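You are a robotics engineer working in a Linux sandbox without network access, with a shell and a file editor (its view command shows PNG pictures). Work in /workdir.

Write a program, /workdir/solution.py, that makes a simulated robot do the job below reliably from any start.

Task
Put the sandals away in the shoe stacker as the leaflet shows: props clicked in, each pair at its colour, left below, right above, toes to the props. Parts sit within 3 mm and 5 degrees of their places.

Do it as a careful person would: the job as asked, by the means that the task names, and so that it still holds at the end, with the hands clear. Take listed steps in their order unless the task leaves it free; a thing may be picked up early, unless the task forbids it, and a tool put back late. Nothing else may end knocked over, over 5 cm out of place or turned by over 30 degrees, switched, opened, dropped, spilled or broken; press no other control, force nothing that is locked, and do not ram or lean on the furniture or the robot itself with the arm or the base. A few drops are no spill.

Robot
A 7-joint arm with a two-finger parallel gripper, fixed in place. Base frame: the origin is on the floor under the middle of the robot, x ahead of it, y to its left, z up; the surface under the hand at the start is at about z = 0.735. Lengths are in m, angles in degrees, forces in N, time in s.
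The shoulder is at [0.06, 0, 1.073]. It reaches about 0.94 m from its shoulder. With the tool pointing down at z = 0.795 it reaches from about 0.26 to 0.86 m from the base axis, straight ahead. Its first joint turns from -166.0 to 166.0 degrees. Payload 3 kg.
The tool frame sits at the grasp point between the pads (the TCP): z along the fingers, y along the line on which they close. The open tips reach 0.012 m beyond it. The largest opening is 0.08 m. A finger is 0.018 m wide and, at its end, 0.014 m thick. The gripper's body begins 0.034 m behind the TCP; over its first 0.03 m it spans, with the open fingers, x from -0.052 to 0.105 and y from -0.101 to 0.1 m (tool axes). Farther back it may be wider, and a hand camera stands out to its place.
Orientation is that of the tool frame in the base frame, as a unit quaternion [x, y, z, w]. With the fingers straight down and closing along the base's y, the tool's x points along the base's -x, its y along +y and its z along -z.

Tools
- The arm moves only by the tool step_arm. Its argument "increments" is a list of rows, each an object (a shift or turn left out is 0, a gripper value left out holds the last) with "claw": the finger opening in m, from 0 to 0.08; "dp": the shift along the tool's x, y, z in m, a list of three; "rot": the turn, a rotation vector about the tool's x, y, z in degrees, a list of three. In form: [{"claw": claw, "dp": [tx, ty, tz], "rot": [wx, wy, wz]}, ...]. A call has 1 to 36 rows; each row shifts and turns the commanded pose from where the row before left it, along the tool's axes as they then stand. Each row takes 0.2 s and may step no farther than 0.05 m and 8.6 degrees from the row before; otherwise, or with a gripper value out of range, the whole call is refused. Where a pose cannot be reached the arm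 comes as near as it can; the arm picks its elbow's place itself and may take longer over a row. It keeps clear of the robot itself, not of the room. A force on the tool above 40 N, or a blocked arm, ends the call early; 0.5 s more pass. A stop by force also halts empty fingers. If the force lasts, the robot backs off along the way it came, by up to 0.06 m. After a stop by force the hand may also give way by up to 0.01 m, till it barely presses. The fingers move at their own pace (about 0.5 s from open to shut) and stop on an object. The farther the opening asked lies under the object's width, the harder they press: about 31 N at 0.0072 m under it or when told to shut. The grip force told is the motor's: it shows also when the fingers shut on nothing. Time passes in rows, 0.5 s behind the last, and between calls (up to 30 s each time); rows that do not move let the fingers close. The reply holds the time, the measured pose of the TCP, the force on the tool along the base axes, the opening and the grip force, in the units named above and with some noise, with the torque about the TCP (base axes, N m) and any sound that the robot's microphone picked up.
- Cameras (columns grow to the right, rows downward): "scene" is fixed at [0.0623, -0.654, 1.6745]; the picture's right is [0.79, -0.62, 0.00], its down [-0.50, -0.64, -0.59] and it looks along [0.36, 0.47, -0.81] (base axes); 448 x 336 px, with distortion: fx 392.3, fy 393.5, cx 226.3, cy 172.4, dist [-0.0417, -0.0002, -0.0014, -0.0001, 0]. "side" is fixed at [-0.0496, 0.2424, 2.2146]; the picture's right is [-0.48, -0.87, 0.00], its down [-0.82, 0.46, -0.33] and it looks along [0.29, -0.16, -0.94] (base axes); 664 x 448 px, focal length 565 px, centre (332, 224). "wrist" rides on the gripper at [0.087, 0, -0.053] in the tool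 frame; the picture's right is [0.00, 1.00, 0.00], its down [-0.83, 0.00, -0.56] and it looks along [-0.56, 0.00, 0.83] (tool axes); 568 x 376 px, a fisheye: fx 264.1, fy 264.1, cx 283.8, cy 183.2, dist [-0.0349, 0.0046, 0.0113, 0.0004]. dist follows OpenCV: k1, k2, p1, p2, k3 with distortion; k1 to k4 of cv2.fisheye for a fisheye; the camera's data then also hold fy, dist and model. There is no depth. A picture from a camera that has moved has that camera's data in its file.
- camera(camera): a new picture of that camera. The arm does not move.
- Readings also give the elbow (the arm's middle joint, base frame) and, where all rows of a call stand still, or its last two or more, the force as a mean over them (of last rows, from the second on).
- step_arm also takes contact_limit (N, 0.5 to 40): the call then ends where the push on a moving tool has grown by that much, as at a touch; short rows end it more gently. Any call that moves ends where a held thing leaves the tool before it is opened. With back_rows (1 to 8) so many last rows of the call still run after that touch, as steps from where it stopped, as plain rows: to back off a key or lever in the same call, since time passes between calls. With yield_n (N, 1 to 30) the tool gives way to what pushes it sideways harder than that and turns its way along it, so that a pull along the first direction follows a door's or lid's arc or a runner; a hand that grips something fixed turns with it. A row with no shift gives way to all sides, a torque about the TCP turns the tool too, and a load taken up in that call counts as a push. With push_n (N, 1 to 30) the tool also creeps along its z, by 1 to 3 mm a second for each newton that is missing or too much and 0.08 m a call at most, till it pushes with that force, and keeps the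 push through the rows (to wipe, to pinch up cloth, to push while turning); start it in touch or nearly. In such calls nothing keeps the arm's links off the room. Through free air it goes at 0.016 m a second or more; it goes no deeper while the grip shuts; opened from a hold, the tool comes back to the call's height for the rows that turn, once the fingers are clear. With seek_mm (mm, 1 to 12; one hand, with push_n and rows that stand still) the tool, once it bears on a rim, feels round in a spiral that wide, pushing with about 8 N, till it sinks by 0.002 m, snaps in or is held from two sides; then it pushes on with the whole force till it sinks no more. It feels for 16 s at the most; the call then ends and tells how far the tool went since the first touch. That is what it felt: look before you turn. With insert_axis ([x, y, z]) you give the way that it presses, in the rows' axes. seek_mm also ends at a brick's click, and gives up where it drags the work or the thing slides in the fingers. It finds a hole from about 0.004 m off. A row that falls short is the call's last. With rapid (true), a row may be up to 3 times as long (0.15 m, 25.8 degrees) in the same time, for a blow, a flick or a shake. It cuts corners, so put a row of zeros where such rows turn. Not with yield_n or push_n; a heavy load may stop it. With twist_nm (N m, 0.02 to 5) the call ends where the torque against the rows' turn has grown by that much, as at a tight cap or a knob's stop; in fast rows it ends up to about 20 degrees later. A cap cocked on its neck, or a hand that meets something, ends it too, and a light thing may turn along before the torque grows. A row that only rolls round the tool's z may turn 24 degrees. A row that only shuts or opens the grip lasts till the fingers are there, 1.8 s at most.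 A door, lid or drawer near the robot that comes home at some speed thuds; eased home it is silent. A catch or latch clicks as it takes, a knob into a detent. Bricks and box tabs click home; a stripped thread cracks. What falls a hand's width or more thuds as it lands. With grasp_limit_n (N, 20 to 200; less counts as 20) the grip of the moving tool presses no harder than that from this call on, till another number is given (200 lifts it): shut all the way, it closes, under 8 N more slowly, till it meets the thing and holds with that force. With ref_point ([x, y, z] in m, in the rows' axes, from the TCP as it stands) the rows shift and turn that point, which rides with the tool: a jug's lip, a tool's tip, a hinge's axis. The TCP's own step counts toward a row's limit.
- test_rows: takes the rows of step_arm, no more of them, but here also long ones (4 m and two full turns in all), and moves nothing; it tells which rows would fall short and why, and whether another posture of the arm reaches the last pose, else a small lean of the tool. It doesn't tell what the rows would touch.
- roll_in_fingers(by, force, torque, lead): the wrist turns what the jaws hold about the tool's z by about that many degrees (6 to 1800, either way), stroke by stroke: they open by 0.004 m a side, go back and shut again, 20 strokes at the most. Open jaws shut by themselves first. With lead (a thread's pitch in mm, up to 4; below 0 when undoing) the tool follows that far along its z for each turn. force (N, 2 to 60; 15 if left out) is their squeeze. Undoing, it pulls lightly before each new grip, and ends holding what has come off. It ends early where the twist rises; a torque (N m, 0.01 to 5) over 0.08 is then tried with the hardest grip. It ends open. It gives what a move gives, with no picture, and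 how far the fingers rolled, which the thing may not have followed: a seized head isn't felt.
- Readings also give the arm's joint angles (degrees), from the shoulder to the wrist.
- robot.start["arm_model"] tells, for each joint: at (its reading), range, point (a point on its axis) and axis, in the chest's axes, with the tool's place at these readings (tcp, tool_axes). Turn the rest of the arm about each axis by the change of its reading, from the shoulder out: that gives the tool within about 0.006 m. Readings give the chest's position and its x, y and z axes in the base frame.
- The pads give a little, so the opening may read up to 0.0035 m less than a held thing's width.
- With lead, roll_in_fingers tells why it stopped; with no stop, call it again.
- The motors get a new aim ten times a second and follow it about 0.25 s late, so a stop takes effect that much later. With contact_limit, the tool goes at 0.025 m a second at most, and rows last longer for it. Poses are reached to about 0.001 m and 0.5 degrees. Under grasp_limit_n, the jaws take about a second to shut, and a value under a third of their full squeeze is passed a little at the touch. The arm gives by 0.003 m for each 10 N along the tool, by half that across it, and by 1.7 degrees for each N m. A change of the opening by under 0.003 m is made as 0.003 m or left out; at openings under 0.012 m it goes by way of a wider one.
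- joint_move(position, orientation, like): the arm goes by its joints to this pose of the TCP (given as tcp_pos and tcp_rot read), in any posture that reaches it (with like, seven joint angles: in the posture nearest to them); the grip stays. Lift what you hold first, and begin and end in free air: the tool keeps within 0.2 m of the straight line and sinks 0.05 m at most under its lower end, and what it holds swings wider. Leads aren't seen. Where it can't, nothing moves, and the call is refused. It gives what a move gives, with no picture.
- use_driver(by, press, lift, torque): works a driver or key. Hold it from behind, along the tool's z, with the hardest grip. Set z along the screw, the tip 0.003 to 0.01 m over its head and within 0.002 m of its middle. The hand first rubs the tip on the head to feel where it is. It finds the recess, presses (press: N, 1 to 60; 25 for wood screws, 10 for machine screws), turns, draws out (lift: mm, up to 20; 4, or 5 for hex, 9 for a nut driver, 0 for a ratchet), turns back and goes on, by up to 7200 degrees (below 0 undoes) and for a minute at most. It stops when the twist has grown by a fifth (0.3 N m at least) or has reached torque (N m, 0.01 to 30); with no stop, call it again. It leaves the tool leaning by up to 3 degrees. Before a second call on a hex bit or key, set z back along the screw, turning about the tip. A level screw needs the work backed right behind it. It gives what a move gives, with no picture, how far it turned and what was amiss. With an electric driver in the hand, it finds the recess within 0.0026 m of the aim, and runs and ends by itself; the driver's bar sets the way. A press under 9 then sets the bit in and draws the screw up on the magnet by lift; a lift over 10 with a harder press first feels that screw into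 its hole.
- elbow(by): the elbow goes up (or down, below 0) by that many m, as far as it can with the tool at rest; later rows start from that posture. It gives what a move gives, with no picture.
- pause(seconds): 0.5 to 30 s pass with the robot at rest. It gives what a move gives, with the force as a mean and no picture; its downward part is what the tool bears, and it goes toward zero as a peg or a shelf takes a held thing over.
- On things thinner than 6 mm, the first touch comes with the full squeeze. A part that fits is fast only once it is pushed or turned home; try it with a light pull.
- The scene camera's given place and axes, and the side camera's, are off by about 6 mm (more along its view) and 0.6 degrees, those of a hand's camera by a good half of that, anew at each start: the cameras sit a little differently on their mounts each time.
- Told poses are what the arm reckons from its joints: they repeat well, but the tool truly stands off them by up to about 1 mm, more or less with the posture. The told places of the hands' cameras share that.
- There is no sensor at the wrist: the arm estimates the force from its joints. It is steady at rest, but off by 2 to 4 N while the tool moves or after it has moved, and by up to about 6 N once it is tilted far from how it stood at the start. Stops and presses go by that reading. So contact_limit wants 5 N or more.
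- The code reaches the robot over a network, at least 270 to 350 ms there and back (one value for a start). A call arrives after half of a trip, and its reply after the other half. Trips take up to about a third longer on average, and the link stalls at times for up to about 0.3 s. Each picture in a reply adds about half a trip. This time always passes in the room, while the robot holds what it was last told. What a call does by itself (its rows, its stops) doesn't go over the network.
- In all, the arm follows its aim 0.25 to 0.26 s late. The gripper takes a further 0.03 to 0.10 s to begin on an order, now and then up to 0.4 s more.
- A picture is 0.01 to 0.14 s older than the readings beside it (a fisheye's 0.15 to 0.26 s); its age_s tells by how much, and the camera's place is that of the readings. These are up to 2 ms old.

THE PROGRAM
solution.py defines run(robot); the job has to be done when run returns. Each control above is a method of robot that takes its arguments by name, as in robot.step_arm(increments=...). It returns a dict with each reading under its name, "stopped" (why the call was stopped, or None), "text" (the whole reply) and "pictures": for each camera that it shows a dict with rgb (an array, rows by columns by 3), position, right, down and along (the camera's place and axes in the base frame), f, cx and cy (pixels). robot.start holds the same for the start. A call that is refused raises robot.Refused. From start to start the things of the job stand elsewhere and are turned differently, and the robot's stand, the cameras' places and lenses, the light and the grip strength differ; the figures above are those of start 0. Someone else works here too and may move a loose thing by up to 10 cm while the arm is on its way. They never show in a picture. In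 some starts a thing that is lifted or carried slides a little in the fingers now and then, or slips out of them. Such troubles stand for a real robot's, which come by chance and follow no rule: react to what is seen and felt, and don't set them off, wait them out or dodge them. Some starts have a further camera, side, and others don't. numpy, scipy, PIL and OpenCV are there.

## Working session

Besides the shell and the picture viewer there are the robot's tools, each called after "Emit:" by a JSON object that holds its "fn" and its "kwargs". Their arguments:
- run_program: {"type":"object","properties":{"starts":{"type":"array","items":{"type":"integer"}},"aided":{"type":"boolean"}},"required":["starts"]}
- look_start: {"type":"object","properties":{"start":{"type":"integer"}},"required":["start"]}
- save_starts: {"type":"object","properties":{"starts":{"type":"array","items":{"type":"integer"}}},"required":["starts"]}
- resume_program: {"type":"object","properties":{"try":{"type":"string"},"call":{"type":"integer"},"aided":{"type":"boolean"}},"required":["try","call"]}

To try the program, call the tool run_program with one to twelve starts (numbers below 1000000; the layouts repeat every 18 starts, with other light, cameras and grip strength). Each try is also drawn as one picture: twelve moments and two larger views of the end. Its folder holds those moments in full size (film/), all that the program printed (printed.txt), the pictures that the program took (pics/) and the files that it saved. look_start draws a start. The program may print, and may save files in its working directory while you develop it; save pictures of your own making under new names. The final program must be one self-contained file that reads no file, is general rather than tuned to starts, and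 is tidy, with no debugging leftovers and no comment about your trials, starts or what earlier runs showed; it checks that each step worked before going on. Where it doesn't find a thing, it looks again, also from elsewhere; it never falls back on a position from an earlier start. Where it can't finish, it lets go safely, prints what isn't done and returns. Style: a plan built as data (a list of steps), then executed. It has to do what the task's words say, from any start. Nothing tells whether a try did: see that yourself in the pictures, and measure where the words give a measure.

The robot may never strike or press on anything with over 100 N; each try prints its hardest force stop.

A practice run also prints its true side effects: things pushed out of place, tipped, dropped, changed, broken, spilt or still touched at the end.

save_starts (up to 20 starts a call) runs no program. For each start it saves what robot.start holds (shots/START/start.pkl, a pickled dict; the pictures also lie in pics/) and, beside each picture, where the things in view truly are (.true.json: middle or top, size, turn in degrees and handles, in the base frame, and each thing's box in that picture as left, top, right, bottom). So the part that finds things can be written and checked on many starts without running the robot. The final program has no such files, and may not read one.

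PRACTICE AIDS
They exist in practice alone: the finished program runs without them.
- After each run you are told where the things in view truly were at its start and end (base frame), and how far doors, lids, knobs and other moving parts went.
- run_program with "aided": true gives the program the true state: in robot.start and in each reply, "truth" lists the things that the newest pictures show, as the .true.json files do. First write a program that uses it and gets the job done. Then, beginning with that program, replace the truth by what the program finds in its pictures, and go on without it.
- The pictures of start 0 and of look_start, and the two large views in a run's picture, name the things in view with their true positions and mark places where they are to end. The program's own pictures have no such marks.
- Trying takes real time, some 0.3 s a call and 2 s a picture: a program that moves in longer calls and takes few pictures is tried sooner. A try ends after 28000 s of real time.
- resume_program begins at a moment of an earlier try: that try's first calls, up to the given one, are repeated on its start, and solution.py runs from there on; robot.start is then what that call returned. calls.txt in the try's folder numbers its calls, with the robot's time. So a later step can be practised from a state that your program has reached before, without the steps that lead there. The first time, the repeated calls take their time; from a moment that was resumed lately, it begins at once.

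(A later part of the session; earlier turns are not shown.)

View /workdir/runs/026_start204/film.png

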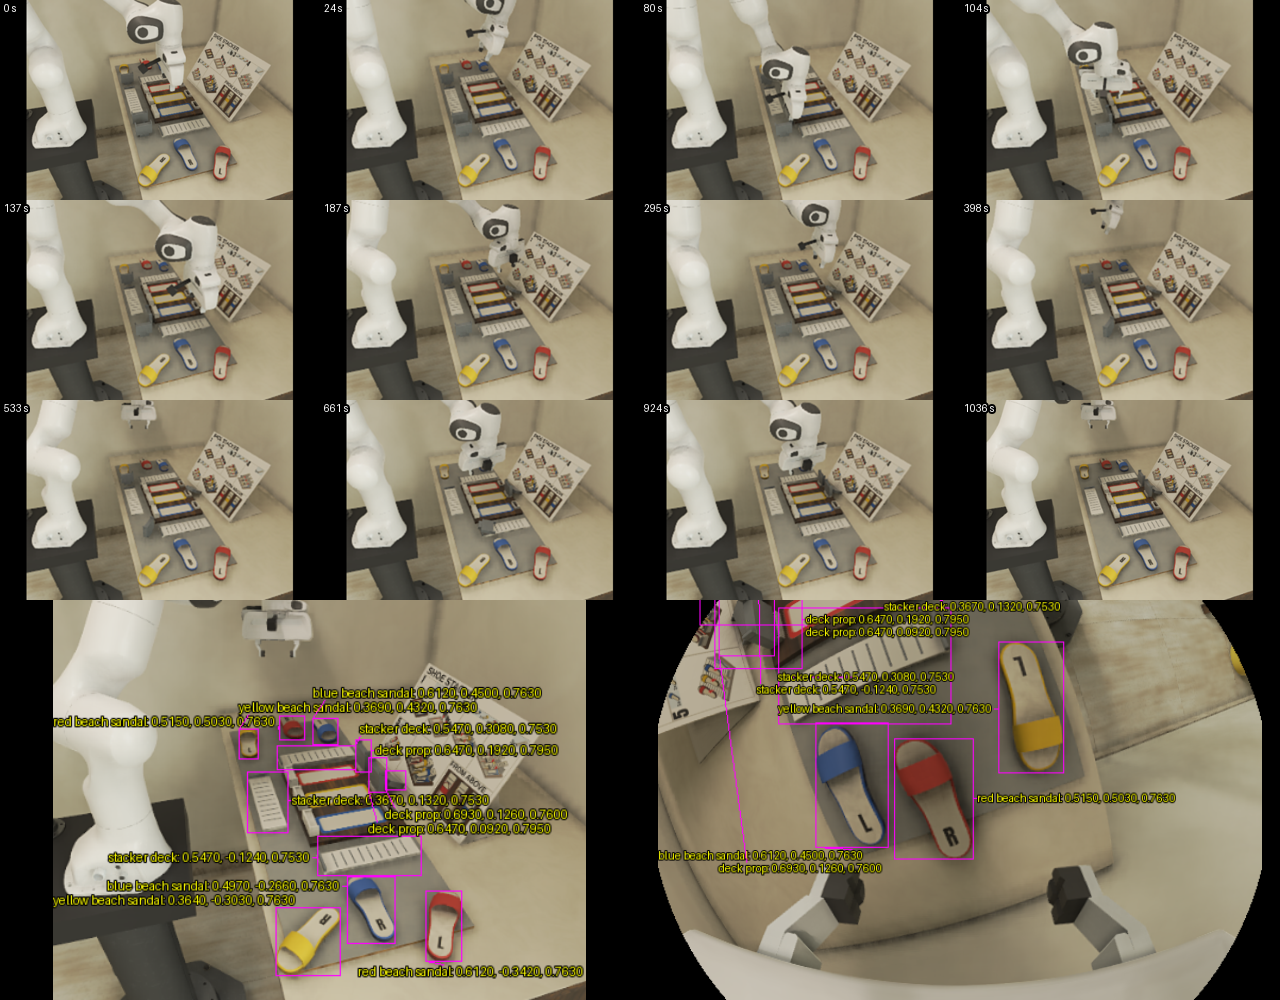

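```bash
cd /workdir && wc -l src/*.py && cat build.sh && cat src/e_scene.py
```

```text
  121 src/a_geometry.py
  180 src/b_shapes.py
  226 src/c_vision.py
  201 src/d_arm.py
  354 src/e_scene.py
  365 src/f_hand.py
  149 src/g_job.py
 1596 total
#!/bin/sh
cd /workdir
if [ "$1" = final ]; then cat src/*.py > solution.py; else cat src/*.py debug.py $1 > solution.py; fi
python3 -c "import ast;ast.parse(open('solution.py').read())" && wc -l solution.py


# --------------------------------------------------------------------------------------- scene

TABLE_Z = 735.0
BOARD_Z, BAY_Z = TABLE_Z + 8, TABLE_Z + 22.5

# pose: the hand in the part's frame. opening, closing, parting: what the fingers are told before, for and
# after the grip. foam: the width of what they squash, if anything. cost: how much less good it is than the best.
# arc: further poses through which the hand goes, with the part swivelling between its pads, to lay it down.
Grip = namedtuple('Grip', 'pose opening closing parting foam cost arc', defaults=[0, 0, ()])
# pose: midway between two faces, with its y axis across them. width: their distance. soft: whether they give.
Pinch = namedtuple('Pinch', 'pose width soft', defaults=[False])
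# grips: for putting it in. pinches: where else it can be held. rests: the attitudes in which it may lie, upright
# first. twins: poses of it that are as good. echoes: wrong poses that look much like the right one.
# sag: extra room to leave under it when it is carried. upenders: grips for turning it over.
Kind = namedtuple('Kind', 'name shape grips pinches rests twins echoes sag upenders', defaults=[()])
TILTS = [pose(), *(pose(pitch=pitch) for pitch in (-15, 15)), *(pose(roll=roll) for roll in (-80, -50, -25, 25, 50, 80))]


def leaning(x, y, z, pitches):
    """Hand poses over a point, facing either way; a leaning hand is raised so that its tips go no deeper."""
    return [pose(x, y, z + 9 * abs(np.sin(np.radians(p))) + 12 * (np.cos(np.radians(p)) - 1), yaw, p)
            for p in pitches for yaw in (0, 180)]


def ranked(grips, worst):
    return [grip._replace(cost=worst * rank / len(grips)) for rank, grip in enumerate(grips)]


def laying_arc(end, pinch, rises):
    """Hand poses that lay a part down about its end at this x, with the part raised by each of these angles."""
    return [pose(end, pitch=rise) @ pose(*pinch) @ pose(-end, pitch=-rise - min(82, 15 + 1.6 * rise)) for rise in rises]


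def prop_kind():
    grips = [Grip(pose(z=z, pitch=pitch), 80, 0, 76) for pitch in (0, -12, 12) for z in (52, 58)]
    pinches = [*(Pinch(pose(z=z), 69.4) for z in (57, 42, 26)), Pinch(pose(z=5), 39.3),
               *(Pinch(pose(0, y, z, yaw=90), 15.1) for y in (0, -22, 22) for z in (55, 40, 25)),
               *(Pinch(pose(0, y, 32, roll=90), 64.1) for y in (0, -10, 10))]
    rests = [pose(), pose(37, 0, 7.8, pitch=90), pose(0, 37, 35, roll=90)]
    return Kind('prop', PROP, ranked(grips, 1), pinches, rests, [pose(), pose(yaw=180)], [], 20)


def deck_kind():
    grips = [Grip(G, opening, 0, 66) for opening in (74, 66) for x in (-15, -5, -27, 6, -40, 18, -53, 32, -65, 45)
             for G in leaning(x, 0, 13.2, (0, -12, 12, -25))]
    pinches = [*(Pinch(pose(x, 0, 5), 57.6) for x in range(-96, 97, 32)),
               *(Pinch(pose(-107.8, y, z, yaw=90), 5.6) for y in (0, -17, 17) for z in (14.5, 18))]
    echoes = [pose(x, yaw=yaw) @ pose(-3.6 * (yaw > 0)) for yaw in (0, 180) for x in (0, -20, 20)][1:]
    upenders = []
    for end, turn in product((pose(), pose(yaw=180)), repeat=2):
        arc = [end @ T @ turn for T in laying_arc(-111, (88, 0, 14), (85, 72, 58, 43, 28, 14, 0))]
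        upenders += [Grip(end @ pose(88, 0, z, pitch=-180 + lean) @ turn, 74, 0, 70, 0, 3 - lean / 15 - z / 10, arc)
                     for lean in (45, 34, 23) for z in (2, -8)]
    rests = [pose(), pose(0, 0, 15, pitch=-3, roll=180)]
    return Kind('deck', DECK, ranked(grips, 9), pinches, rests, [pose()], echoes, 30, upenders)


def sandal_kind(colour, side):
    grips = [Grip(G, opening, 31, 56, 44.8) for opening in (68, 56) for x in (-21, -37, -8, -53)
             for G in leaning(x, 2.2 * side, 13.5, (0, -12, 12, -25))]
    grips += [Grip(G, 76, 44, 70, 57.5) for G in leaning(36, 0, 19, (0, -15, 15, -30))]
    pinches = [*(Pinch(pose(x, 2.2 * side, 6), 44.8, True) for x in (-56, -35, -14)), Pinch(pose(36, 0, 12), 57.5, True),
               *(Pinch(pose(37, y, z, yaw=90, roll=roll), 33)
                 for y, z in ((0, 33), (-15, 30), (15, 30)) for roll in (0, -12, 12))]
    arc = laying_arc(-80, (52, 0, 14), (70, 55, 42, 28, 14, 0))
    upenders = [Grip(pose(52, 0, 14, pitch=pitch), 76, 43, 70, 56.5, 0, arc) for pitch in (-128, -136, -144)]
    name = f"{'left' if side > 0 else 'right'} {colour} sandal"
    return Kind(name, sandal_shape(COLOURS[colour], side), ranked(grips, 9), pinches,
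                [pose(), pose(0, 0, 33, pitch=14.5, roll=180)], [pose()], [], 30, upenders)


def all_grips(kind):
    """The usual grips, and those at each pinch from all round, for a part that lies awkwardly."""
    grips, middle = list(kind.grips), kind.shape.solids[:, :3, 3].mean(0)
    for pinch, (depth, shallow), (margin, narrow) in product(kind.pinches, ((2, 0), (8, 1)), ((18, 0), (8, 1.5))):
        opening, foam = min(pinch.width + margin, 80), pinch.width * pinch.soft
        cost = 4 + shallow + narrow + norm(pinch.pose[:3, 3] - middle) / 60
        grips += [Grip(pinch.pose @ pose(yaw=yaw, pitch=pitch) @ pose(z=depth), opening,
                       max(foam - 13.5, 0), min(opening, pinch.width + 15), foam, cost)
                  for yaw in (0, 180) for pitch in np.arange(0, 360, 11.25)]
    return grips


def grips_for(kind, rest):
    """The grips in which a part can be put on a flat top in this attitude."""
    body = np.concatenate([PALM, fingers(80)])
    return [grip._replace(cost=grip.cost + leaning_cost(rest @ grip.pose)) for grip in all_grips(kind)
            if corners(rest @ grip.pose @ body)[:, 2].min() > -2]


def leaning_cost(hand):
    return (slant(hand) / 45) ** 2


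class Part:
    """A thing to be put in. Once it is seated, by a step of the plan, it rides with the base.

    last is where it was before it was lost; drift is how far off its aim it comes to lie when it is let go.
    """

    def __init__(self, kind):
        self.kind, self.pose, self.last, self.seated, self.clicked = kind, None, None, None, False
        self.drift = np.zeros(6)

    def solids(self):
        return self.pose @ self.kind.shape.solids

    def lose(self):
        """Note that it is no longer where it was."""
        self.pose, self.last, self.seated, self.clicked = None, self.pose, None, False


def merit(shape, T, share, count, views):
    """How well a fitted pose is borne out, by its edges and its colours (0 to 1)."""
    shape = facing(shape, T)
    weights = np.array([abs(weight) for _, _, weight in shape.patches])
    return 0.7 * share * min(1, count / 45) + 0.3 * likeness(shape, T[None], views)[0] @ weights / weights.sum()


def misfit(A, B):
    """The distance and the angle between two poses of a part. Height, which pictures tell least well, counts half."""
    miss = offset(A, B)
    return norm(miss[:3] * (1, 1, 0.5)), norm(miss[3:])


class Scene:
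    """Where the base, the board, the leaflet and the parts are, as far as the pictures have shown."""

    def __init__(self):
        self.base = self.board = self.leaflet = self.grey = None
        self.mount, self.bays = np.eye(4), {}
        kinds = [prop_kind()] * 3 + [deck_kind()] * 3 + [sandal_kind(c, s) for c in COLOURS for s in (1, -1)]
        self.parts = [Part(kind) for kind in kinds]

    def others(self, *but):
        return [part for part in self.parts if part.pose is not None and part not in but]

    def lost(self):
        return [part for part in self.parts if part.pose is None]

    def solids(self, *but):
        """The boxes of everything that stands on the board, but for the parts named."""
        fixed = [T @ shape.solids for T, shape in ((self.base, BASE), (self.leaflet, LEAFLET)) if T is not None]
        return np.concatenate([np.zeros((0, 4, 4)), *fixed, *(part.solids() for part in self.others(*but))])

    def over(self, solids, *but, depth=5.0):
        """The parts that reach this far into or over these boxes, but for those named."""
        above = np.concatenate([pose(z=z) @ solids for z in range(5, 90, 6)])
        return [part for part in self.others(*but) if not part.clicked and gap(part.solids(), above) < -depth
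                and (not part.seated or part.solids()[:, 2, 3].min() > solids[:, 2, 3].min())]

    def ground(self):
        """The boxes of the table, the board and the wall at the table's left end."""
        if self.board is None:
            return boxes((250, 1200, -900, 900, 0, TABLE_Z))
        table = boxes((-200, 600, -900, 700, -60, -8), (-600, 600, 585, 700, -60, 600))
        return self.board @ np.concatenate([BOARD.solids, table])

    def stacker(self):
        """The base and the parts seated on it, as one shape."""
        whole = joined((BASE, pose()), *((p.kind.shape, inv(self.base) @ p.pose) for p in self.others() if p.seated))
        patches = [(points[~hidden(points + 2 * UP, 2000 * UP, whole.solids)], tint, weight)
                   for points, tint, weight in whole.patches if weight > 0]
        return whole._replace(patches=[patch for patch in patches if len(patch[0])])

    def move_base(self, seen):
        """Take over where on the board the base was seen, and what is seated on it."""
        base = pose(*seen[:2, 3], self.base[2, 3], heading(seen))
        for part in self.others():
            if part.seated:
                part.pose = base @ inv(self.base) @ part.pose
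        self.base = base

    def sight_base(self, views):
        """The base's pose as these views show it, or None if it is not about where it was."""
        loose = [box for part in self.others() if not part.seated for box in part.solids()]
        T, share, count = fit(self.stacker(), self.base, views, (4, 4, 1.5, 0.3, 0.3, 1.5), loose,
                              (14, 8, 5, 3, 3, 2, 2))
        if count < 60 or share < 0.5:
            return None
        self.move_base(T)
        return T

    def find_base(self, views, frame, half):
        """Search the views for the base; True if it is found."""
        shape = BASE if self.base is None else self.stacker()
        found = []
        for _, T in Survey(views, frame, half).candidates(shape, np.eye(4), 4, turns=72):
            T = home_in(shape, T, views, np.array((5, 5, 1, 0.1, 0.1, 3)))
            found.append(fit(shape, T, views, (8, 8, 5, 0.5, 0.5, 4), reaches=(8, 6, 4, 3, 3, 2)))
        T, share, count = max(found, key=lambda result: result[1])
        if share < 0.55 or count < 200:
            return False
        if self.base is None:
            self.base = at_height(T, BAY_Z)
        self.move_base(T)
        return True

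    def calibrate(self, views):
        """Find how the camera sits on its mount, from views of the base with the hand turned about."""
        marks, sightings = lattice((-100, 0, 100), (-130, 0, 130), (0,)), []
        for view in views:
            T, share, count = fit(BASE, self.base, [view], (8, 8, 5, 1, 1, 2), reaches=(14, 8, 5, 3, 3, 2, 2))
            if share > 0.6 and count > 300:
                sightings.append((view, view.project(apply(T, marks)), view.sees(apply(T, marks))))

        def misses(x):
            points = apply(self.base @ pose(*x[6:]), marks)
            rows = [(view.project(points, view.told @ nudge(x[:6])) - at)[seen] for view, at, seen in sightings]
            return np.r_[np.concatenate(rows, None), x[:3] / 6, x[3:6] / 0.6, self.base[2, 3] + x[8] - BAY_Z]

        if len(sightings) < 4:
            return False
        best = least_squares(misses, np.zeros(10), loss='soft_l1', f_scale=0.5)
        if np.median(abs(best.fun)) > 0.6:
            return False
        self.mount, self.base = nudge(best.x[:6]), self.base @ pose(*best.x[6:])
        for view in views:
            view.camera = view.told @ self.mount
        return True

    def read_colours(self, views):
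        """Take the grey of the board beside the base, and then each bay's colour; True if all three show."""
        beside = apply(self.base, lattice(range(-200, 110, 10), [*range(-440, -165, 10), *range(170, 445, 10)], (-14.5,)))
        colours = np.vstack([sample(blurred(view.picture, 0.7), view.project(beside)[None])[0][view.sees(beside)]
                             for view in views])
        self.grey = np.percentile(colours, 40, axis=0)
        for _ in range(3):
            self.grey = np.median(colours[abs(np.log((colours + 3) / (self.grey + 3))).max(1) < 0.25], axis=0)
        for view in views:
            view.classify(self.grey)
        frame = Shape(None, [(BAY_FRAME, tint, 1) for tint in COLOURS.values()], None)
        marks = likeness(frame, np.array([self.base @ pose(y=y) for y in BAYS]), views)
        bays = {list(COLOURS)[row.argmax()]: y for row, y in zip(marks, BAYS)}
        self.bays = bays if len(bays) == len(BAYS) else {}
        return bool(self.bays)

    def find_board_and_leaflet(self, views):
        """Search for both near the base; True if both are found."""
        guess = home_in(BOARD, self.base @ pose(-50, 0, -14.5), views, np.array((30, 30, 0.1, 0.1, 0.1, 4)))
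        self.board, share, _ = fit(BOARD, guess, views, (20, 20, 0.1, 0.1, 0.1, 3), self.solids(), (16, 12, 8, 5, 3, 3))
        found = []
        for _, T in Survey(views, self.board @ pose(300, -80, -8), (200, 360)).candidates(LEAFLET, pose(yaw=-40), 8, 16, 80):
            T = home_in(LEAFLET, T, views, np.array((4, 4, 0.1, 0.1, 0.1, 4)))
            found.append(fit(LEAFLET, T, views, (5, 5, 1, 0.3, 0.3, 5)))
        T, leaflet_share, count = max(found, key=lambda result: result[1])
        if leaflet_share > 0.7 and count > 60:
            self.leaflet = T
        return share > 0.4 and self.leaflet is not None

    def sight(self, part, guess, views, doubt, echoes=True, reaches=(12, 8, 5, 3, 3, 2, 2)):
        """Fit a part from a guess and from its echoes: the best pose, its share of edges found, their count."""
        kind, others = part.kind, self.solids(part)
        best = fit(kind.shape, guess, views, doubt, others, reaches)
        if echoes and kind.echoes:
            fits = [best] + [fit(kind.shape, best[0] @ E, views, doubt, others, (4, 3, 2)) for E in kind.echoes]
            best = max(fits, key=lambda f: merit(kind.shape, *f, views) + 0.03 * (f is fits[0]))
        return best

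    def is_gone(self, part, views):
        """Whether the views show that the part is not where it was."""
        _, share, count = self.sight(part, part.pose, views, (1.5, 1.5, 1, 1, 1, 1.5), False, (5, 3, 2))
        return count > 50 and share < 0.35

    def check(self, views):
        """Follow the parts that are still about where they were, and forget where the others were."""
        for part in sorted(self.others(), key=lambda part: -part.pose[2, 3]):
            if part.clicked or (part.seated and self.over(part.solids(), part)):
                continue
            T, share, count = self.sight(part, part.pose, views, (3, 3, 1, 1.5, 1.5, 3), reaches=(6, 4, 3, 2, 2))
            distance, angle = misfit(part.pose, T)
            if count >= 60 and share < 0.5:
                part.lose()
            elif count >= 60 and (not part.seated or distance > 1.8 or angle > 3):
                part.pose, part.seated = T, None

    def trace(self, part, survey, attitudes, doubt):
        """Fit a part from the poses that a survey offers, the likeliest first; yields each merit and pose."""
        shape, views = part.kind.shape, survey.views
        guesses = [guess for attitude in attitudes for guess in survey.candidates(shape, attitude, 10)]
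        tried = np.zeros((1, *shape.patches[0][0].shape))
        for _, guess in sorted(guesses, key=lambda guess: -guess[0]):
            points = apply(guess, shape.patches[0][0])
            if norm(tried - points, axis=2).mean(1).min() > 12 and self.could_lie(part, guess, 10):
                tried = np.concatenate([tried, [points]])
                T, share, count = self.sight(part, home_in(shape, guess, views, doubt), views, doubt)
                yield merit(shape, T, share, count, views) * (count > 80 and self.could_lie(part, T, 5)), T

    def search_board(self, views):
        """Look for the parts whose places are not known, flat on the board."""
        survey, doubt = Survey(views, self.board @ pose(80), (300, 620)), np.array((4, 4, 1.5, 1.5, 1.5, 5))
        found = [(mark, T, part.kind) for part in {part.kind.name: part for part in self.lost()}.values()
                 for mark, T in self.trace(part, survey, part.kind.rests[:1], doubt)]
        for mark, T, kind in sorted(found, key=lambda result: -result[0]):
            waiting = [part for part in self.lost() if part.kind is kind]
            if waiting and mark > 0.62 and self.could_lie(waiting[0], T, 5):
                waiting[0].pose = T

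    def search_stray(self, part, views, least):
        """Look for a part that may lie anyhow on anything, first near its last place."""
        kind, doubt = part.kind, np.array((5, 5, 7, 10, 10, 7))
        attitudes = [raised(T, z - corners(T @ kind.shape.solids)[:, 2].min())
                     for T in (tilt @ rest for rest in kind.rests for tilt in TILTS) for z in range(0, 91, 15)]
        alike = [box for other in self.others() if other.kind is kind for box in other.solids()]
        views = [view.without([*alike, *self.leaflet @ LEAFLET.solids]) for view in views]
        areas = [] if part.last is None else [(pose(*part.last[:2, 3], BOARD_Z), (160, 160))]
        best = None
        for area in [*areas, (self.board @ pose(80), (300, 620))]:
            for count, (mark, T) in enumerate(islice(self.trace(part, Survey(views, *area), attitudes, doubt), 160)):
                if mark > least:
                    best, least = T, mark
                if least > 0.74 and count > 15:
                    return self.identify(best, views, part)
            least += 0.06 * (best is not None)
        if best is not None:
            self.identify(best, views, part)

    def identify(self, T, views, likeliest):
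        """Give a pose at which something was found to the lost part that suits it best."""
        def suits(part):
            seen = self.sight(part, T, views, (2, 2, 2, 2, 2, 2), False)
            return merit(part.kind.shape, *seen, views) + 0.01 * (part is likeliest)

        max(self.lost(), key=suits).pose = T

    def search(self, views, least):
        """Look for the lost parts, from the top down, and accept what has at least this merit.

        A part whose last place is covered, or shows it after all, is taken to be still there.
        """
        if not self.others():
            self.search_board(views)
        for part in sorted(self.lost(), key=lambda part: 0 if part.last is None else -part.last[2, 3]):
            if part.pose is None and part.last is not None:
                _, share, count = self.sight(part, part.last, views, (1, 1, 1, 1, 1, 1), False, (3, 2))
                covered = self.over(part.last @ part.kind.shape.solids) and self.could_lie(part, part.last, 3)
                if covered or (share > 0.7 and count > 200):
                    part.pose = part.last
            if part.pose is None:
                self.search_stray(part, views, least)

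    def could_lie(self, part, T, slack):
        """Whether a lost part could lie at this pose: on something, and not in anything."""
        solids, ground, base = T @ part.kind.shape.solids, self.ground(), self.base @ BASE.solids
        core = T @ np.diag([0.88, 0.88, 1, 1]) @ part.kind.shape.solids
        if gap(core, np.concatenate([ground, base[:1], self.leaflet @ LEAFLET.solids])) < -slack:
            return False
        if any(gap(core, other.solids()) < -slack - 5 * (other.kind is not part.kind) for other in self.others()):
            return False
        known = [(other.last if other.pose is None else other.pose, other.kind.shape) for other in self.parts if other is not part]
        bearers = [place @ shape.solids for place, shape in known if place is not None]
        return gap(solids, np.concatenate([ground, base, *bearers])) < 1.5 * slack
```

```bash
cd /workdir && cat src/f_hand.py
```

```text
# ------------------------------------------------------------------------------------ handling

# Hand poses for looking: for the base, in the robot's frame; all round, in the base's frame; where a part was lost.
OVERVIEWS = [pose(60, yaw=yaw) @ pose(390, 0, 1060, pitch=-20) for yaw in (22, -22, 62, -62)]
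LOOKOUTS = [pose(-40, 320, 250, 0, -24), pose(0, 310, 200, 0, 2), pose(-60, 60, 200, 80, -15),
            pose(-30, 0, 250, 0, -22), pose(-30, 0, 130, 0, 5), pose(-60, -60, 200, -80, -15),
            pose(0, -310, 200, 0, 2), pose(-40, -320, 250, 0, -24)]
FURTHER_LOOKOUTS = [pose(-60, -400, 240, -70, -22), pose(-110, -100, 170, 30, -30), pose(40, 0, 200, 0, -10),
                    pose(-110, 100, 170, -30, -30), pose(-60, 400, 240, 70, -22)]
CLOSE_LOOKOUTS = [pose(yaw=yaw) @ pose(-20, 0, 150) for yaw in (-70, 0, 70)]
STAND_OFF = pose(-25, 0, 80)
# How a part may have slid and swung in the fingers, and the space between their pads.
SLIDES = [pose(x, 0, z, pitch=pitch) for x, z, pitch in
          product((0, -6, 6), range(0, -36, -7), (0, -6, 6, -13, 13, -21, 21, -30, 30, -40, 40))]
PINCH = boxes((-9, 9, -40, 40, -10, 10))

# A way to take a part. at: its pose, or the twin of it that the grip is meant for.
Way = namedtuple('Way', 'strain at grip')


class Handler:
    """Looks at things, takes hold of them, carries them and sets them down."""

    def __init__(self, robot):
        self.robot, self.arm, self.scene = robot, Arm(robot), Scene()
        self.held = self.grip = self.load = None

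    def body(self):
        """The boxes of the hand and of what it holds, in the hand's frame."""
        load = [self.load @ self.held.kind.shape.solids] if self.held else []
        return np.concatenate([PALM, fingers(self.arm.opening), *load])

    def route(self, goal, turn):
        """A way to the goal: up, across at the lowest height that is clear, and down."""
        start, eased = self.arm.hand, self.arm.linkage.eased
        body = sagging = self.body()
        things, ground = self.scene.solids(self.held), self.scene.ground()
        hanging = max(T[2, 3] - corners(T @ body)[:, 2].min() for T in (start, goal))
        if self.held:
            sagged = inv(start) @ raised(start @ self.load, -self.held.kind.sag)
            sagging = np.concatenate([body, sagged @ self.held.kind.shape.solids])

        def climb(foot, z):
            top = eased(at_height(foot, max(foot[2, 3], z)))
            knee = at_height(foot, min(foot[2, 3] + 22, top[2, 3]))
            slope = between(knee, top, step=20)
            if norm(top[:2, 3] - foot[:2, 3]) < 1 or any(gap(T @ body, things) < 4 for T in slope):
                return [foot, *between(foot, at_height(foot, top[2, 3]), step=20)]
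            return [foot, knee, *slope]

        for z in BOARD_Z + 50 + hanging + np.arange(0, 350, 8):
            up, down = climb(start, z), climb(goal, z)
            stops = [up[-1], *map(eased, between(up[-1], down[-1], turn)), down[-1]]
            across = [up[-1], *(T for A, B in zip(stops, stops[1:]) for T in between(A, B, step=40))]
            if all(gap(T @ sagging, things) > 18 and gap(T @ sagging, ground) > 0 for T in across):
                return up[1:] + across + down[-2::-1]
        return None

    def travel(self, goal):
        if abs(self.arm.joints[2]) > 55 and self.arm.linkage.twist(self.arm.linkage.solve(goal)) < 1.5:
            self.regroup(goal)
        for regrouped in (False, True):
            for turn in self.arm.turns(goal):
                path = self.route(goal, turn)
                if path and self.arm.can_follow(path):
                    return self.arm.follow(path)
            if not regrouped:
                self.regroup(goal)
        raise OutOfReach('there is no clear way within reach')

    def regroup(self, goal):
        """Take a posture that suits the goal, in free air high over the table."""
        linkage = self.arm.linkage
        distance, bearing = linkage.polar(self.scene.base if self.scene.base is not None else goal)
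        home = pose(*linkage.points[0, :2], yaw=bearing) @ pose(np.clip(distance - 70, 420, 600), 0, 1080)
        turn, goal_turn = (wrap(bearing - linkage.polar(T)[1]) for T in (self.arm.hand, goal))
        path = self.route(pose(*home[:3, 3], heading(self.arm.hand) + turn), turn)
        if path is None:
            raise OutOfReach('there is no clear way up')
        with suppress(OutOfReach):
            self.arm.follow(path)
        if self.arm.hand[2, 3] > BAY_Z + 200:
            self.arm.swing(pose(*home[:3, 3], heading(goal) + goal_turn))

    def look(self):
        picture = self.robot.camera(camera='wrist')['pictures']['wrist']
        view = View(picture, self.arm.hand, fingers(self.arm.opening), self.scene.mount)
        view.classify(0.6 * np.median(view.picture, axis=(0, 1)) if self.scene.grey is None else self.scene.grey)
        return view

    def look_from(self, T):
        """Take a picture from this pose, or from one higher up or nearer in that can be had."""
        T, linkage = T.copy(), self.arm.linkage
        while gap(T @ self.body(), self.scene.solids()) < 20:
            T = raised(T, 10)
        for _ in range(20):
            joints = linkage.solve(T)
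            if joints is not None and joints[3] < FOLDED + 1 and gap(T @ self.body(), self.scene.ground()) > 5:
                break
            T[:2, 3] += (linkage.points[0, :2] - T[:2, 3]) * np.copysign(0.03, linkage.polar(T)[0] - 420)
        self.travel(T)
        return self.look()

    def find_base(self):
        self.scene.base = None
        for overview in OVERVIEWS:
            self.arm.glide(self.arm.linkage.eased(at_height(self.arm.hand, overview[2, 3])))
            if self.scene.find_base([self.look_from(overview)], overview @ pose(pitch=20) @ pose(z=BAY_Z - 1060), (330, 520)):
                return
        raise Trouble('the base is not to be seen')

    def survey(self):
        """Look all round, and bring the scene up to date."""
        scene, views = self.scene, []
        if not scene.bays:
            self.find_base()
        for lookouts, least in ((LOOKOUTS, 0.7), (FURTHER_LOOKOUTS, 0.55)):
            middle = scene.base if scene.leaflet is None else scene.board @ pose(50, 0, 14.5)
            lasts = [pose(*part.last[:2, 3], BAY_Z, heading(middle)) for part in scene.lost() if part.last is not None]
            for T in [*(last @ T for last in lasts for T in CLOSE_LOOKOUTS), *(middle @ T for T in lookouts)]:
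                with suppress(OutOfReach):
                    views.append(self.look_from(T))
            if not scene.bays and not (scene.calibrate(views) and scene.read_colours(views)):
                continue
            if scene.sight_base(views) is None and not scene.find_base(views, middle, (200, 250)):
                continue
            if scene.leaflet is None and not scene.find_board_and_leaflet(views):
                continue
            scene.check(views)
            scene.search(views, least)
            if not scene.lost() or lookouts is FURTHER_LOOKOUTS:
                return
        raise Trouble('the stacker and its leaflet could not be made out')

    def strain(self, part, at, grip, opening, *but):
        """How awkward it is to have the part at this pose in this grip; infinite if it cannot be."""
        hand, body = at @ grip.pose, np.concatenate([PALM, fingers(opening)])
        if corners(hand @ body)[:, 2].min() < TABLE_Z - 2:
            return np.inf
        if any(gap(backed(hand, h) @ body, at @ part.kind.shape.solids) < 1 for h in (0, 15, 35)):
            return np.inf
        things = np.concatenate([self.scene.solids(part, *but), self.scene.ground()])
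        room = min(gap(backed(hand, h) @ body, things) for h in (4, 20, 45))
        if room < 2:
            return np.inf
        linkage, twist = self.arm.linkage, 0
        for T in (hand, backed(hand, 25), linkage.eased(raised(hand, 75))):
            joints = linkage.solve(T)
            if joints is None or gap(linkage.forearm(joints), things) < 10:
                return np.inf
            twist = max(twist, linkage.twist(joints))
        return 3 * max(0, 5 - room) + twist

    def ways(self, part, at, grips, target=None, but=()):
        """The ways to take a part that lies at a pose, for a target if one is given; the least awkward first."""
        hopes = [Way(grip.cost + leaning_cost(at @ twin @ grip.pose), at @ twin, grip)
                 for grip in grips for twin in part.kind.twins]
        found = []
        for way in sorted(hopes, key=lambda way: way.strain):
            while found and found[0].strain <= way.strain:
                yield found.pop(0)
            strain = way.strain + self.strain(part, way.at, way.grip, way.grip.opening, *but)
            if target is not None and strain < np.inf:
                strain += self.strain(part, target, way.grip, way.grip.parting, *but)
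            if strain < np.inf:
                found = sorted([*found, way._replace(strain=strain)], key=lambda way: way.strain)
        yield from found

    def spots(self, part, rest, near, shun=None):
        """Free spots on the board for a part in this attitude: the roomy before the tight, the near before the far."""
        board, solids, others = self.scene.board, part.kind.shape.solids, self.scene.solids(part)
        places = sorted((board @ pose(x, y) for x in range(-140, 141, 20) for y in range(-400, 401, 25)),
                        key=lambda T: sum(norm(T[:3, 3] - N[:3, 3]) for N in near))
        roomy, tight = [], []
        for T in (place @ pose(yaw=yaw) @ rest for place in places for yaw in range(0, 360, 30)):
            if (abs(corners(inv(board) @ T @ solids)[:, :2]) < (172, 445)).all():
                room = min(gap(T @ solids, others), 60 if shun is None else gap(T @ solids, shun) - 35)
                if room > 6:
                    (roomy if room > 20 else tight).append(T)
        return roomy[::len(roomy) // 120 + 1] + tight[::len(tight) // 80 + 1]

    def stopover(self, part, target=None, shun=None):
        """A way to take a part, and a free spot from which it gets on towards the target; or None."""
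        kind, best, least = part.kind, None, np.inf
        righting = [*grips_for(kind, kind.rests[0]), *kind.upenders]
        for rest in kind.rests:
            upright = rest is kind.rests[0]
            ways = list(islice(self.ways(part, part.pose, righting if upright else grips_for(kind, rest)), 14))
            spots = self.spots(part, rest, [T for T in (part.pose, target) if T is not None], shun) if ways else []
            for (rank, spot), way in product(enumerate(spots), ways):
                strain = rank / 6 + way.strain
                if strain < least:
                    strain += max(self.strain(part, spot, way.grip._replace(pose=G), way.grip.parting)
                                  for G in way.grip.arc or [way.grip.pose])
                if strain < least:
                    onward = self.ways(part, spot, kind.grips, target) if upright else self.ways(part, spot, righting)
                    strain += next((then.strain for then in onward), np.inf)
                if strain < least:
                    best, least = (way, spot), strain
            if best:
                return best
        return None

    def find_closely(self, part, hand):
        """Find a part's pose from behind a hand pose or, if in doubt, from above; see that its neighbours stay."""
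        views, above = [], pose(*part.pose[:2, 3], BAY_Z, heading(hand)) @ CLOSE_LOOKOUTS[1]
        for lookout in (hand @ STAND_OFF, above):
            views.append(self.look_from(lookout))
            T, share, count = self.scene.sight(part, part.pose, views, (6, 6, 2, 2, 2, 6))
            if merit(part.kind.shape, T, share, count, views) > (0.5 if views[1:] and slant(T) > 15 else 0.6):
                break
        else:
            part.lose()
            raise Trouble(f'the {part.kind.name} is not where it was')
        part.pose = T
        for other in self.scene.others(part):
            if not other.seated and gap(other.solids(), part.solids()) < 60 and self.scene.is_gone(other, views):
                raise Trouble(f'the {other.kind.name} has been moved')

    def approach(self, part, way):
        """Go up to a part; False if the grip no longer suits once the part is seen closely."""
        part.pose = way.at
        self.find_closely(part, way.at @ way.grip.pose)
        return self.strain(part, part.pose, way.grip, way.grip.opening) < np.inf

    def advance(self, goal, forces, slack):
        """Go slowly to a pose, with more force after a stop; False if the hand stays more than the slack above it."""
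        for force in forces:
            self.arm.feel(goal, force, step=3.5)
            if self.arm.hand[2, 3] - goal[2, 3] < slack:
                return True
        return False

    def pick(self, part, grip):
        arm, goal = self.arm, part.pose @ grip.pose
        self.grip = grip
        arm.set_fingers(grip.opening)
        self.travel(backed(goal, 40 if arm.linkage.polar(goal)[0] > 300 else 25))
        if not self.advance(goal, (8, 10), 4):
            raise Trouble(f'the fingers met something at the {part.kind.name}')
        if arm.stopped:
            arm.glide(backed(arm.hand, 1))
        arm.set_fingers(grip.closing)
        if not arm.has_something():
            raise Trouble(f'the fingers missed the {part.kind.name}')
        part.seated, arm.holding = None, True
        self.held, self.load = part, inv(arm.hand) @ part.pose

    def draw_in(self, goal):
        """Turn a part that could tumble off the table, and bring it away from the edge, before it is lifted far."""
        arm, board, things = self.arm, self.scene.board, self.scene.solids(self.held)
        start, body = raised(arm.hand, 12), self.body()
        if offset(board, start)[0] > -100:
            return
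        for turn, reach in product(arm.turns(goal)[0] * np.array((1, 0.6)), (40, 30, 20)):
            end = pose(yaw=turn) @ start
            end[:3, 3] = start[:3, 3] + reach * board[:3, 0]
            path = between(start, end, turn, 10)
            if (arm.linkage.twist(arm.linkage.solve(end)) < 2 and all(gap(T @ body, things) > 6 for T in path)
                    and arm.can_follow([start, *path])):
                return arm.follow([start, *path])

    def sight_load(self, views):
        """Find how the held part sits in the fingers, in which it may have slid or swung; False if unclear."""
        part, hand = self.held, self.arm.hand
        squash = self.arm.opening / self.grip.foam if self.grip.foam else 1
        shape = joined((facing(part.kind.shape, hand @ self.load), np.diag([1, squash, 1, 1]) @ self.load))
        doubt, others = (3, 1.5, 3, 1.5, 4, 2), self.scene.solids(part)
        fits = [fit(shape, hand, views, doubt, others, (8, 5, 3, 2, 2))]
        if fits[0][1] < 0.75:
            fits += [fit(shape, hand @ slide, views, doubt, others, (12, 8, 5, 3, 2, 2))
                     for slide in SLIDES if gap(slide @ shape.solids, PINCH) < 0]
        T, share, count = max(fits, key=lambda f: merit(shape, *f, views) + 0.06 * (f is fits[0]))
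        if share < 0.45 or count < 30:
            return False
        # Squashed foam looks turned although the pads hold it straight.
        self.load = nudge(offset(hand, T) * (1, 1, 1, 1, 1, not self.grip.foam)) @ self.load
        part.pose = hand @ self.load
        return True

    def line_up(self, place, hovers):
        """Bring the held part over a place on the base, by sight; returns the hand's pose for that place."""
        (high, low), name = hovers, self.held.kind.name
        goal, hover = self.scene.base @ place @ inv(self.load), high
        self.travel(raised(goal, hover))
        for _ in range(6):
            views = [self.look()]
            seen, base = self.sight_load(views), self.scene.sight_base(views)
            slide = offset(self.grip.pose, inv(self.load))
            if not seen or norm(slide[:3]) > 14 or norm(slide[3:]) > 20:
                raise Trouble(f'the {name} has shifted too far in the fingers')
            if base is None:
                raise Trouble('the base is not where it was')
            before, goal = goal, base @ place @ inv(self.load)
            if gap(raised(goal, 4) @ PALM, self.scene.solids(self.held)) < 0:
                raise Trouble(f'there is no room for the hand to put the {name} in')
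            change = abs(offset(before, goal)).max()
            if hover == low and change < 1:
                break
            hover = low if change < 4 else high
            self.arm.glide(raised(goal, hover))
        self.arm.settle(raised(goal, low))
        return goal

    def lower(self, goal):
        """Let the held part down until it bears; False if that is well above the goal."""
        return self.advance(raised(goal, -1.5), (6, 9), 4.5)

    def click_in(self, goal):
        """Push the held part into its socket until it snaps; False if it stays on the rim."""
        arm = self.arm
        arm.sounds = ''
        arm.feel(goal, 10, step=2)
        if 'snap' not in arm.sounds and arm.hand[2, 3] - goal[2, 3] > 6:
            arm.send([{}] * 8, push_n=25, seek_mm=3, insert_axis=(-UP @ (arm.hand @ TO_TOOL)[:3, :3]).tolist())
        if 'snap' not in arm.sounds and arm.hand[2, 3] - goal[2, 3] > 8:
            return False
        for force in (25, 30):
            if 'snap' not in arm.sounds:
                arm.send([{}] * 10, push_n=force)
        self.held.clicked = arm.sounds.rfind('snap') > arm.sounds.rfind('pop')
        return True

    def release(self):
        self.held, self.arm.holding = None, False
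        self.arm.set_fingers(self.grip.parting)

    def set_down(self, spot):
        """Put the held part on a spot of the board."""
        part, arc = self.held, [spot @ G for G in self.grip.arc]
        if arc:
            self.travel(arc[0])
            for T in arc[1:]:
                self.arm.feel(T, 15, step=5)
        else:
            self.travel(raised(spot @ inv(self.load), 45))
            if self.sight_load([self.look()]):
                with suppress(OutOfReach):
                    self.travel(raised(spot @ inv(self.load), 15))
            self.advance(raised(spot @ inv(self.load), -20), (7, 9), 28)
        part.pose = spot
        self.release()
        self.find_closely(part, self.arm.hand)

    def let_go(self):
        """After trouble: put down what is still held, and draw the open hand up."""
        arm, part = self.arm, self.held
        with suppress(Trouble, self.robot.Refused):
            if part and arm.has_something():
                self.grip = grip = self.grip._replace(pose=inv(self.load), arc=())
                spots = (spot for rest in part.kind.rests for spot in self.spots(part, rest, [arm.hand]))
                spot = next((spot for spot in spots if self.strain(part, spot, grip, grip.parting) < 8), None)
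                if spot is not None:
                    self.set_down(spot)
        if self.held:
            arm.holding, part.pose = False, arm.hand @ self.load
            if arm.has_something():
                arm.feel(at_height(arm.hand, TABLE_Z), 8)
            self.release()
            part.lose()
        if self.grip and arm.opening < self.grip.parting - 3:
            arm.set_fingers(self.grip.parting)
        arm.send(arm.rows(between(arm.hand, at_height(arm.hand, max(arm.hand[2, 3], BAY_Z + 150)), step=15)))
```

```bash
cd /workdir && cat src/g_job.py
```

```text
# ----------------------------------------------------------------------------------------- job

# Where the parts go, in the frame of their bay.
SOCKET, FLOOR, RAMP = pose(101), pose(), pose(2.9, 0, 44.3, pitch=12.8)
TREAD = RAMP @ pose(-18.7, 0, 9)

# hovers: the heights over its place at which the part is lined up. clicks: whether it is pushed home.
Step = namedtuple('Step', 'part bay place hovers clicks')
PLAN = [*(Step('prop', colour, SOCKET, (50, 19), True) for colour in COLOURS),
        *(Step(f'left {colour} sandal', colour, FLOOR, (45, 10), False) for colour in COLOURS),
        *(Step('deck', colour, RAMP, (45, 14), False) for colour in COLOURS),
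        *(Step(f'right {colour} sandal', colour, TREAD, (45, 10), False) for colour in COLOURS)]
MOST_MISHAPS, MOST_TRIES = 30, 20


class Job(Handler):
    """Carries out the plan, always at the first step that does not hold yet."""

    def to_do(self):
        return [step for step in PLAN if not any(part.seated is step for part in self.scene.parts)]

    def place(self, step):
        return pose(y=self.scene.bays[step.bay]) @ step.place

    def misfit(self, part, step, at):
        """How far off the step's place a pose in the base's frame is: (distance, angle)."""
        return min((misfit(self.place(step) @ twin, at) for twin in part.kind.twins), key=lambda miss: miss[1])

    def blocker(self, part, at, *but):
        """The uppermost other part that lies on a part, or in its way to another pose, if any."""
        over = self.scene.over(at @ part.kind.shape.solids, part, *but, depth=5.0 if at is part.pose else 1.5)
        return max(over, key=lambda other: other.solids()[:, 2, 3].min(), default=None)

    def obstacle(self, part, at, grips, *but):
        """A neighbour that keeps the hand from a part at this pose, if possible a loose one."""
        gaps = {other: gap(other.solids(), at @ part.kind.shape.solids) for other in self.scene.others(part, *but)}
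        barred = not any(self.ways(part, at, grips))
        near = sorted((other for other in gaps if gaps[other] < 60 and not other.clicked and (barred or not other.seated)),
                      key=lambda other: (bool(other.seated), gaps[other]))
        for count, other in enumerate(near, 1):
            if any(self.ways(part, at, grips, but=near[:count])):
                return other
        raise Stuck(f'the hand cannot get at the {part.kind.name}')

    def put_aside(self, part, target=None, shun=None, waiting=()):
        """Move a part to a free spot of the board, after whatever lies on it or keeps the hand from it."""
        for _ in range(6):
            other = self.blocker(part, part.pose, *waiting)
            found = None if other else self.stopover(part, target, shun)
            if not found:
                other = other or self.obstacle(part, part.pose, all_grips(part.kind), *waiting)
                self.put_aside(other, shun=part.solids(), waiting=(*waiting, part))
            elif self.approach(part, found[0]):
                self.pick(part, found[0].grip)
                return self.set_down(found[1])
        raise Trouble(f'the {part.kind.name} cannot be taken where it lies')

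    def inspect(self, part, step, hand):
        """Look at a part that should be in its place, and count it as seated if it is."""
        scene = self.scene
        part.pose = scene.base @ self.place(step)
        part.seated = step if part.clicked else None
        views = [self.look_from(hand @ STAND_OFF)]
        base = scene.sight_base(views)
        if base is None:
            raise Trouble('the base is not where it was')
        T, share, count = scene.sight(part, base @ self.place(step), views, (4, 4, 1.5, 2, 2, 4))
        if merit(part.kind.shape, T, share, count, views) < 0.55:
            part.lose()
            raise Trouble(f'the {step.part} is not to be seen in its place')
        if not part.clicked:
            distance, angle = self.misfit(part, step, inv(base) @ T)
            part.pose = scene.base @ inv(base) @ T
            part.seated = step if distance < 1.9 and angle < 3 and not step.clicks else None

    def put_in(self, step):
        if step.part == 'prop':
            self.draw_in(self.scene.base @ self.place(step) @ inv(self.load))
        for _ in range(3):
            goal = self.line_up(self.place(step) @ nudge(-self.held.drift), step.hovers)
            if self.click_in(goal) if step.clicks else self.lower(goal):
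                return
        raise Trouble(f'the {step.part} does not go into its place')

    def attempt(self, step):
        """Do the step or, if something has to be done first, that."""
        scene = self.scene
        target = scene.base @ self.place(step)
        parts = [part for part in scene.others() if part.kind.name == step.part and not part.seated]
        if not parts:
            raise Stuck(f'no {step.part} is to be seen')
        part = min(parts, key=lambda part: norm(part.pose[:3, 3] - target[:3, 3]))
        shun = np.concatenate([target @ part.kind.shape.solids, part.solids()])
        other = self.blocker(part, target) or self.blocker(part, part.pose)
        if other:
            return self.put_aside(other, shun=shun)
        distance, angle = self.misfit(part, step, inv(scene.base) @ part.pose)
        if distance < 4 and angle < 6 and not step.clicks:
            linkage = self.arm.linkage
            hands = [part.pose @ grip.pose for grip in part.kind.grips[:2]]
            self.inspect(part, step, min(hands, key=lambda T: linkage.twist(linkage.solve(T @ STAND_OFF))))
            if part.seated:
                return
        way = next(self.ways(part, part.pose, part.kind.grips, target), None)
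        if way is None and any(self.ways(part, target, part.kind.grips)):
            return self.put_aside(part, target)
        if way is None:
            return self.put_aside(self.obstacle(part, target, part.kind.grips), shun=shun)
        if not self.approach(part, way):
            return
        distance, angle = self.misfit(part, step, inv(scene.base) @ part.pose)
        self.pick(part, way.grip)
        if step.clicks and distance < 8 and angle < 10:
            self.click_in(self.arm.hand)
            part.clicked = part.clicked or distance < 2
        else:
            self.put_in(step)
        self.release()
        self.inspect(part, step, self.arm.hand)
        miss = offset(scene.base @ self.place(step), part.pose)
        if not part.seated and not step.clicks and norm(miss) < 6:
            part.drift = np.clip(part.drift + miss * (0.6, 0.6, 0, 0, 0, 0.6), -2.5, 2.5)

    def work(self):
        """Go on until a survey finds every step done, or until trying again is of no use."""
        tries, mishaps, sure = [0] * len(PLAN), 0, False
        while mishaps < MOST_MISHAPS and max(tries) <= MOST_TRIES:
            try:
                if not sure:
                    self.survey()
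                    if not self.to_do():
                        return
                step = self.to_do()[0]
                tries[[s is step for s in PLAN].index(True)] += 1
                self.attempt(step)
                sure = bool(self.to_do())
            except (Trouble, self.robot.Refused) as trouble:
                print(f'Looking again: {trouble}')
                mishaps, sure = mishaps + (6 if isinstance(trouble, Stuck) else 1), False
                self.let_go()


def run(robot):
    job = Job(robot)
    job.work()
    for step in job.to_do():
        print(f'Not done: the {step.part} in the {step.bay} bay')
```

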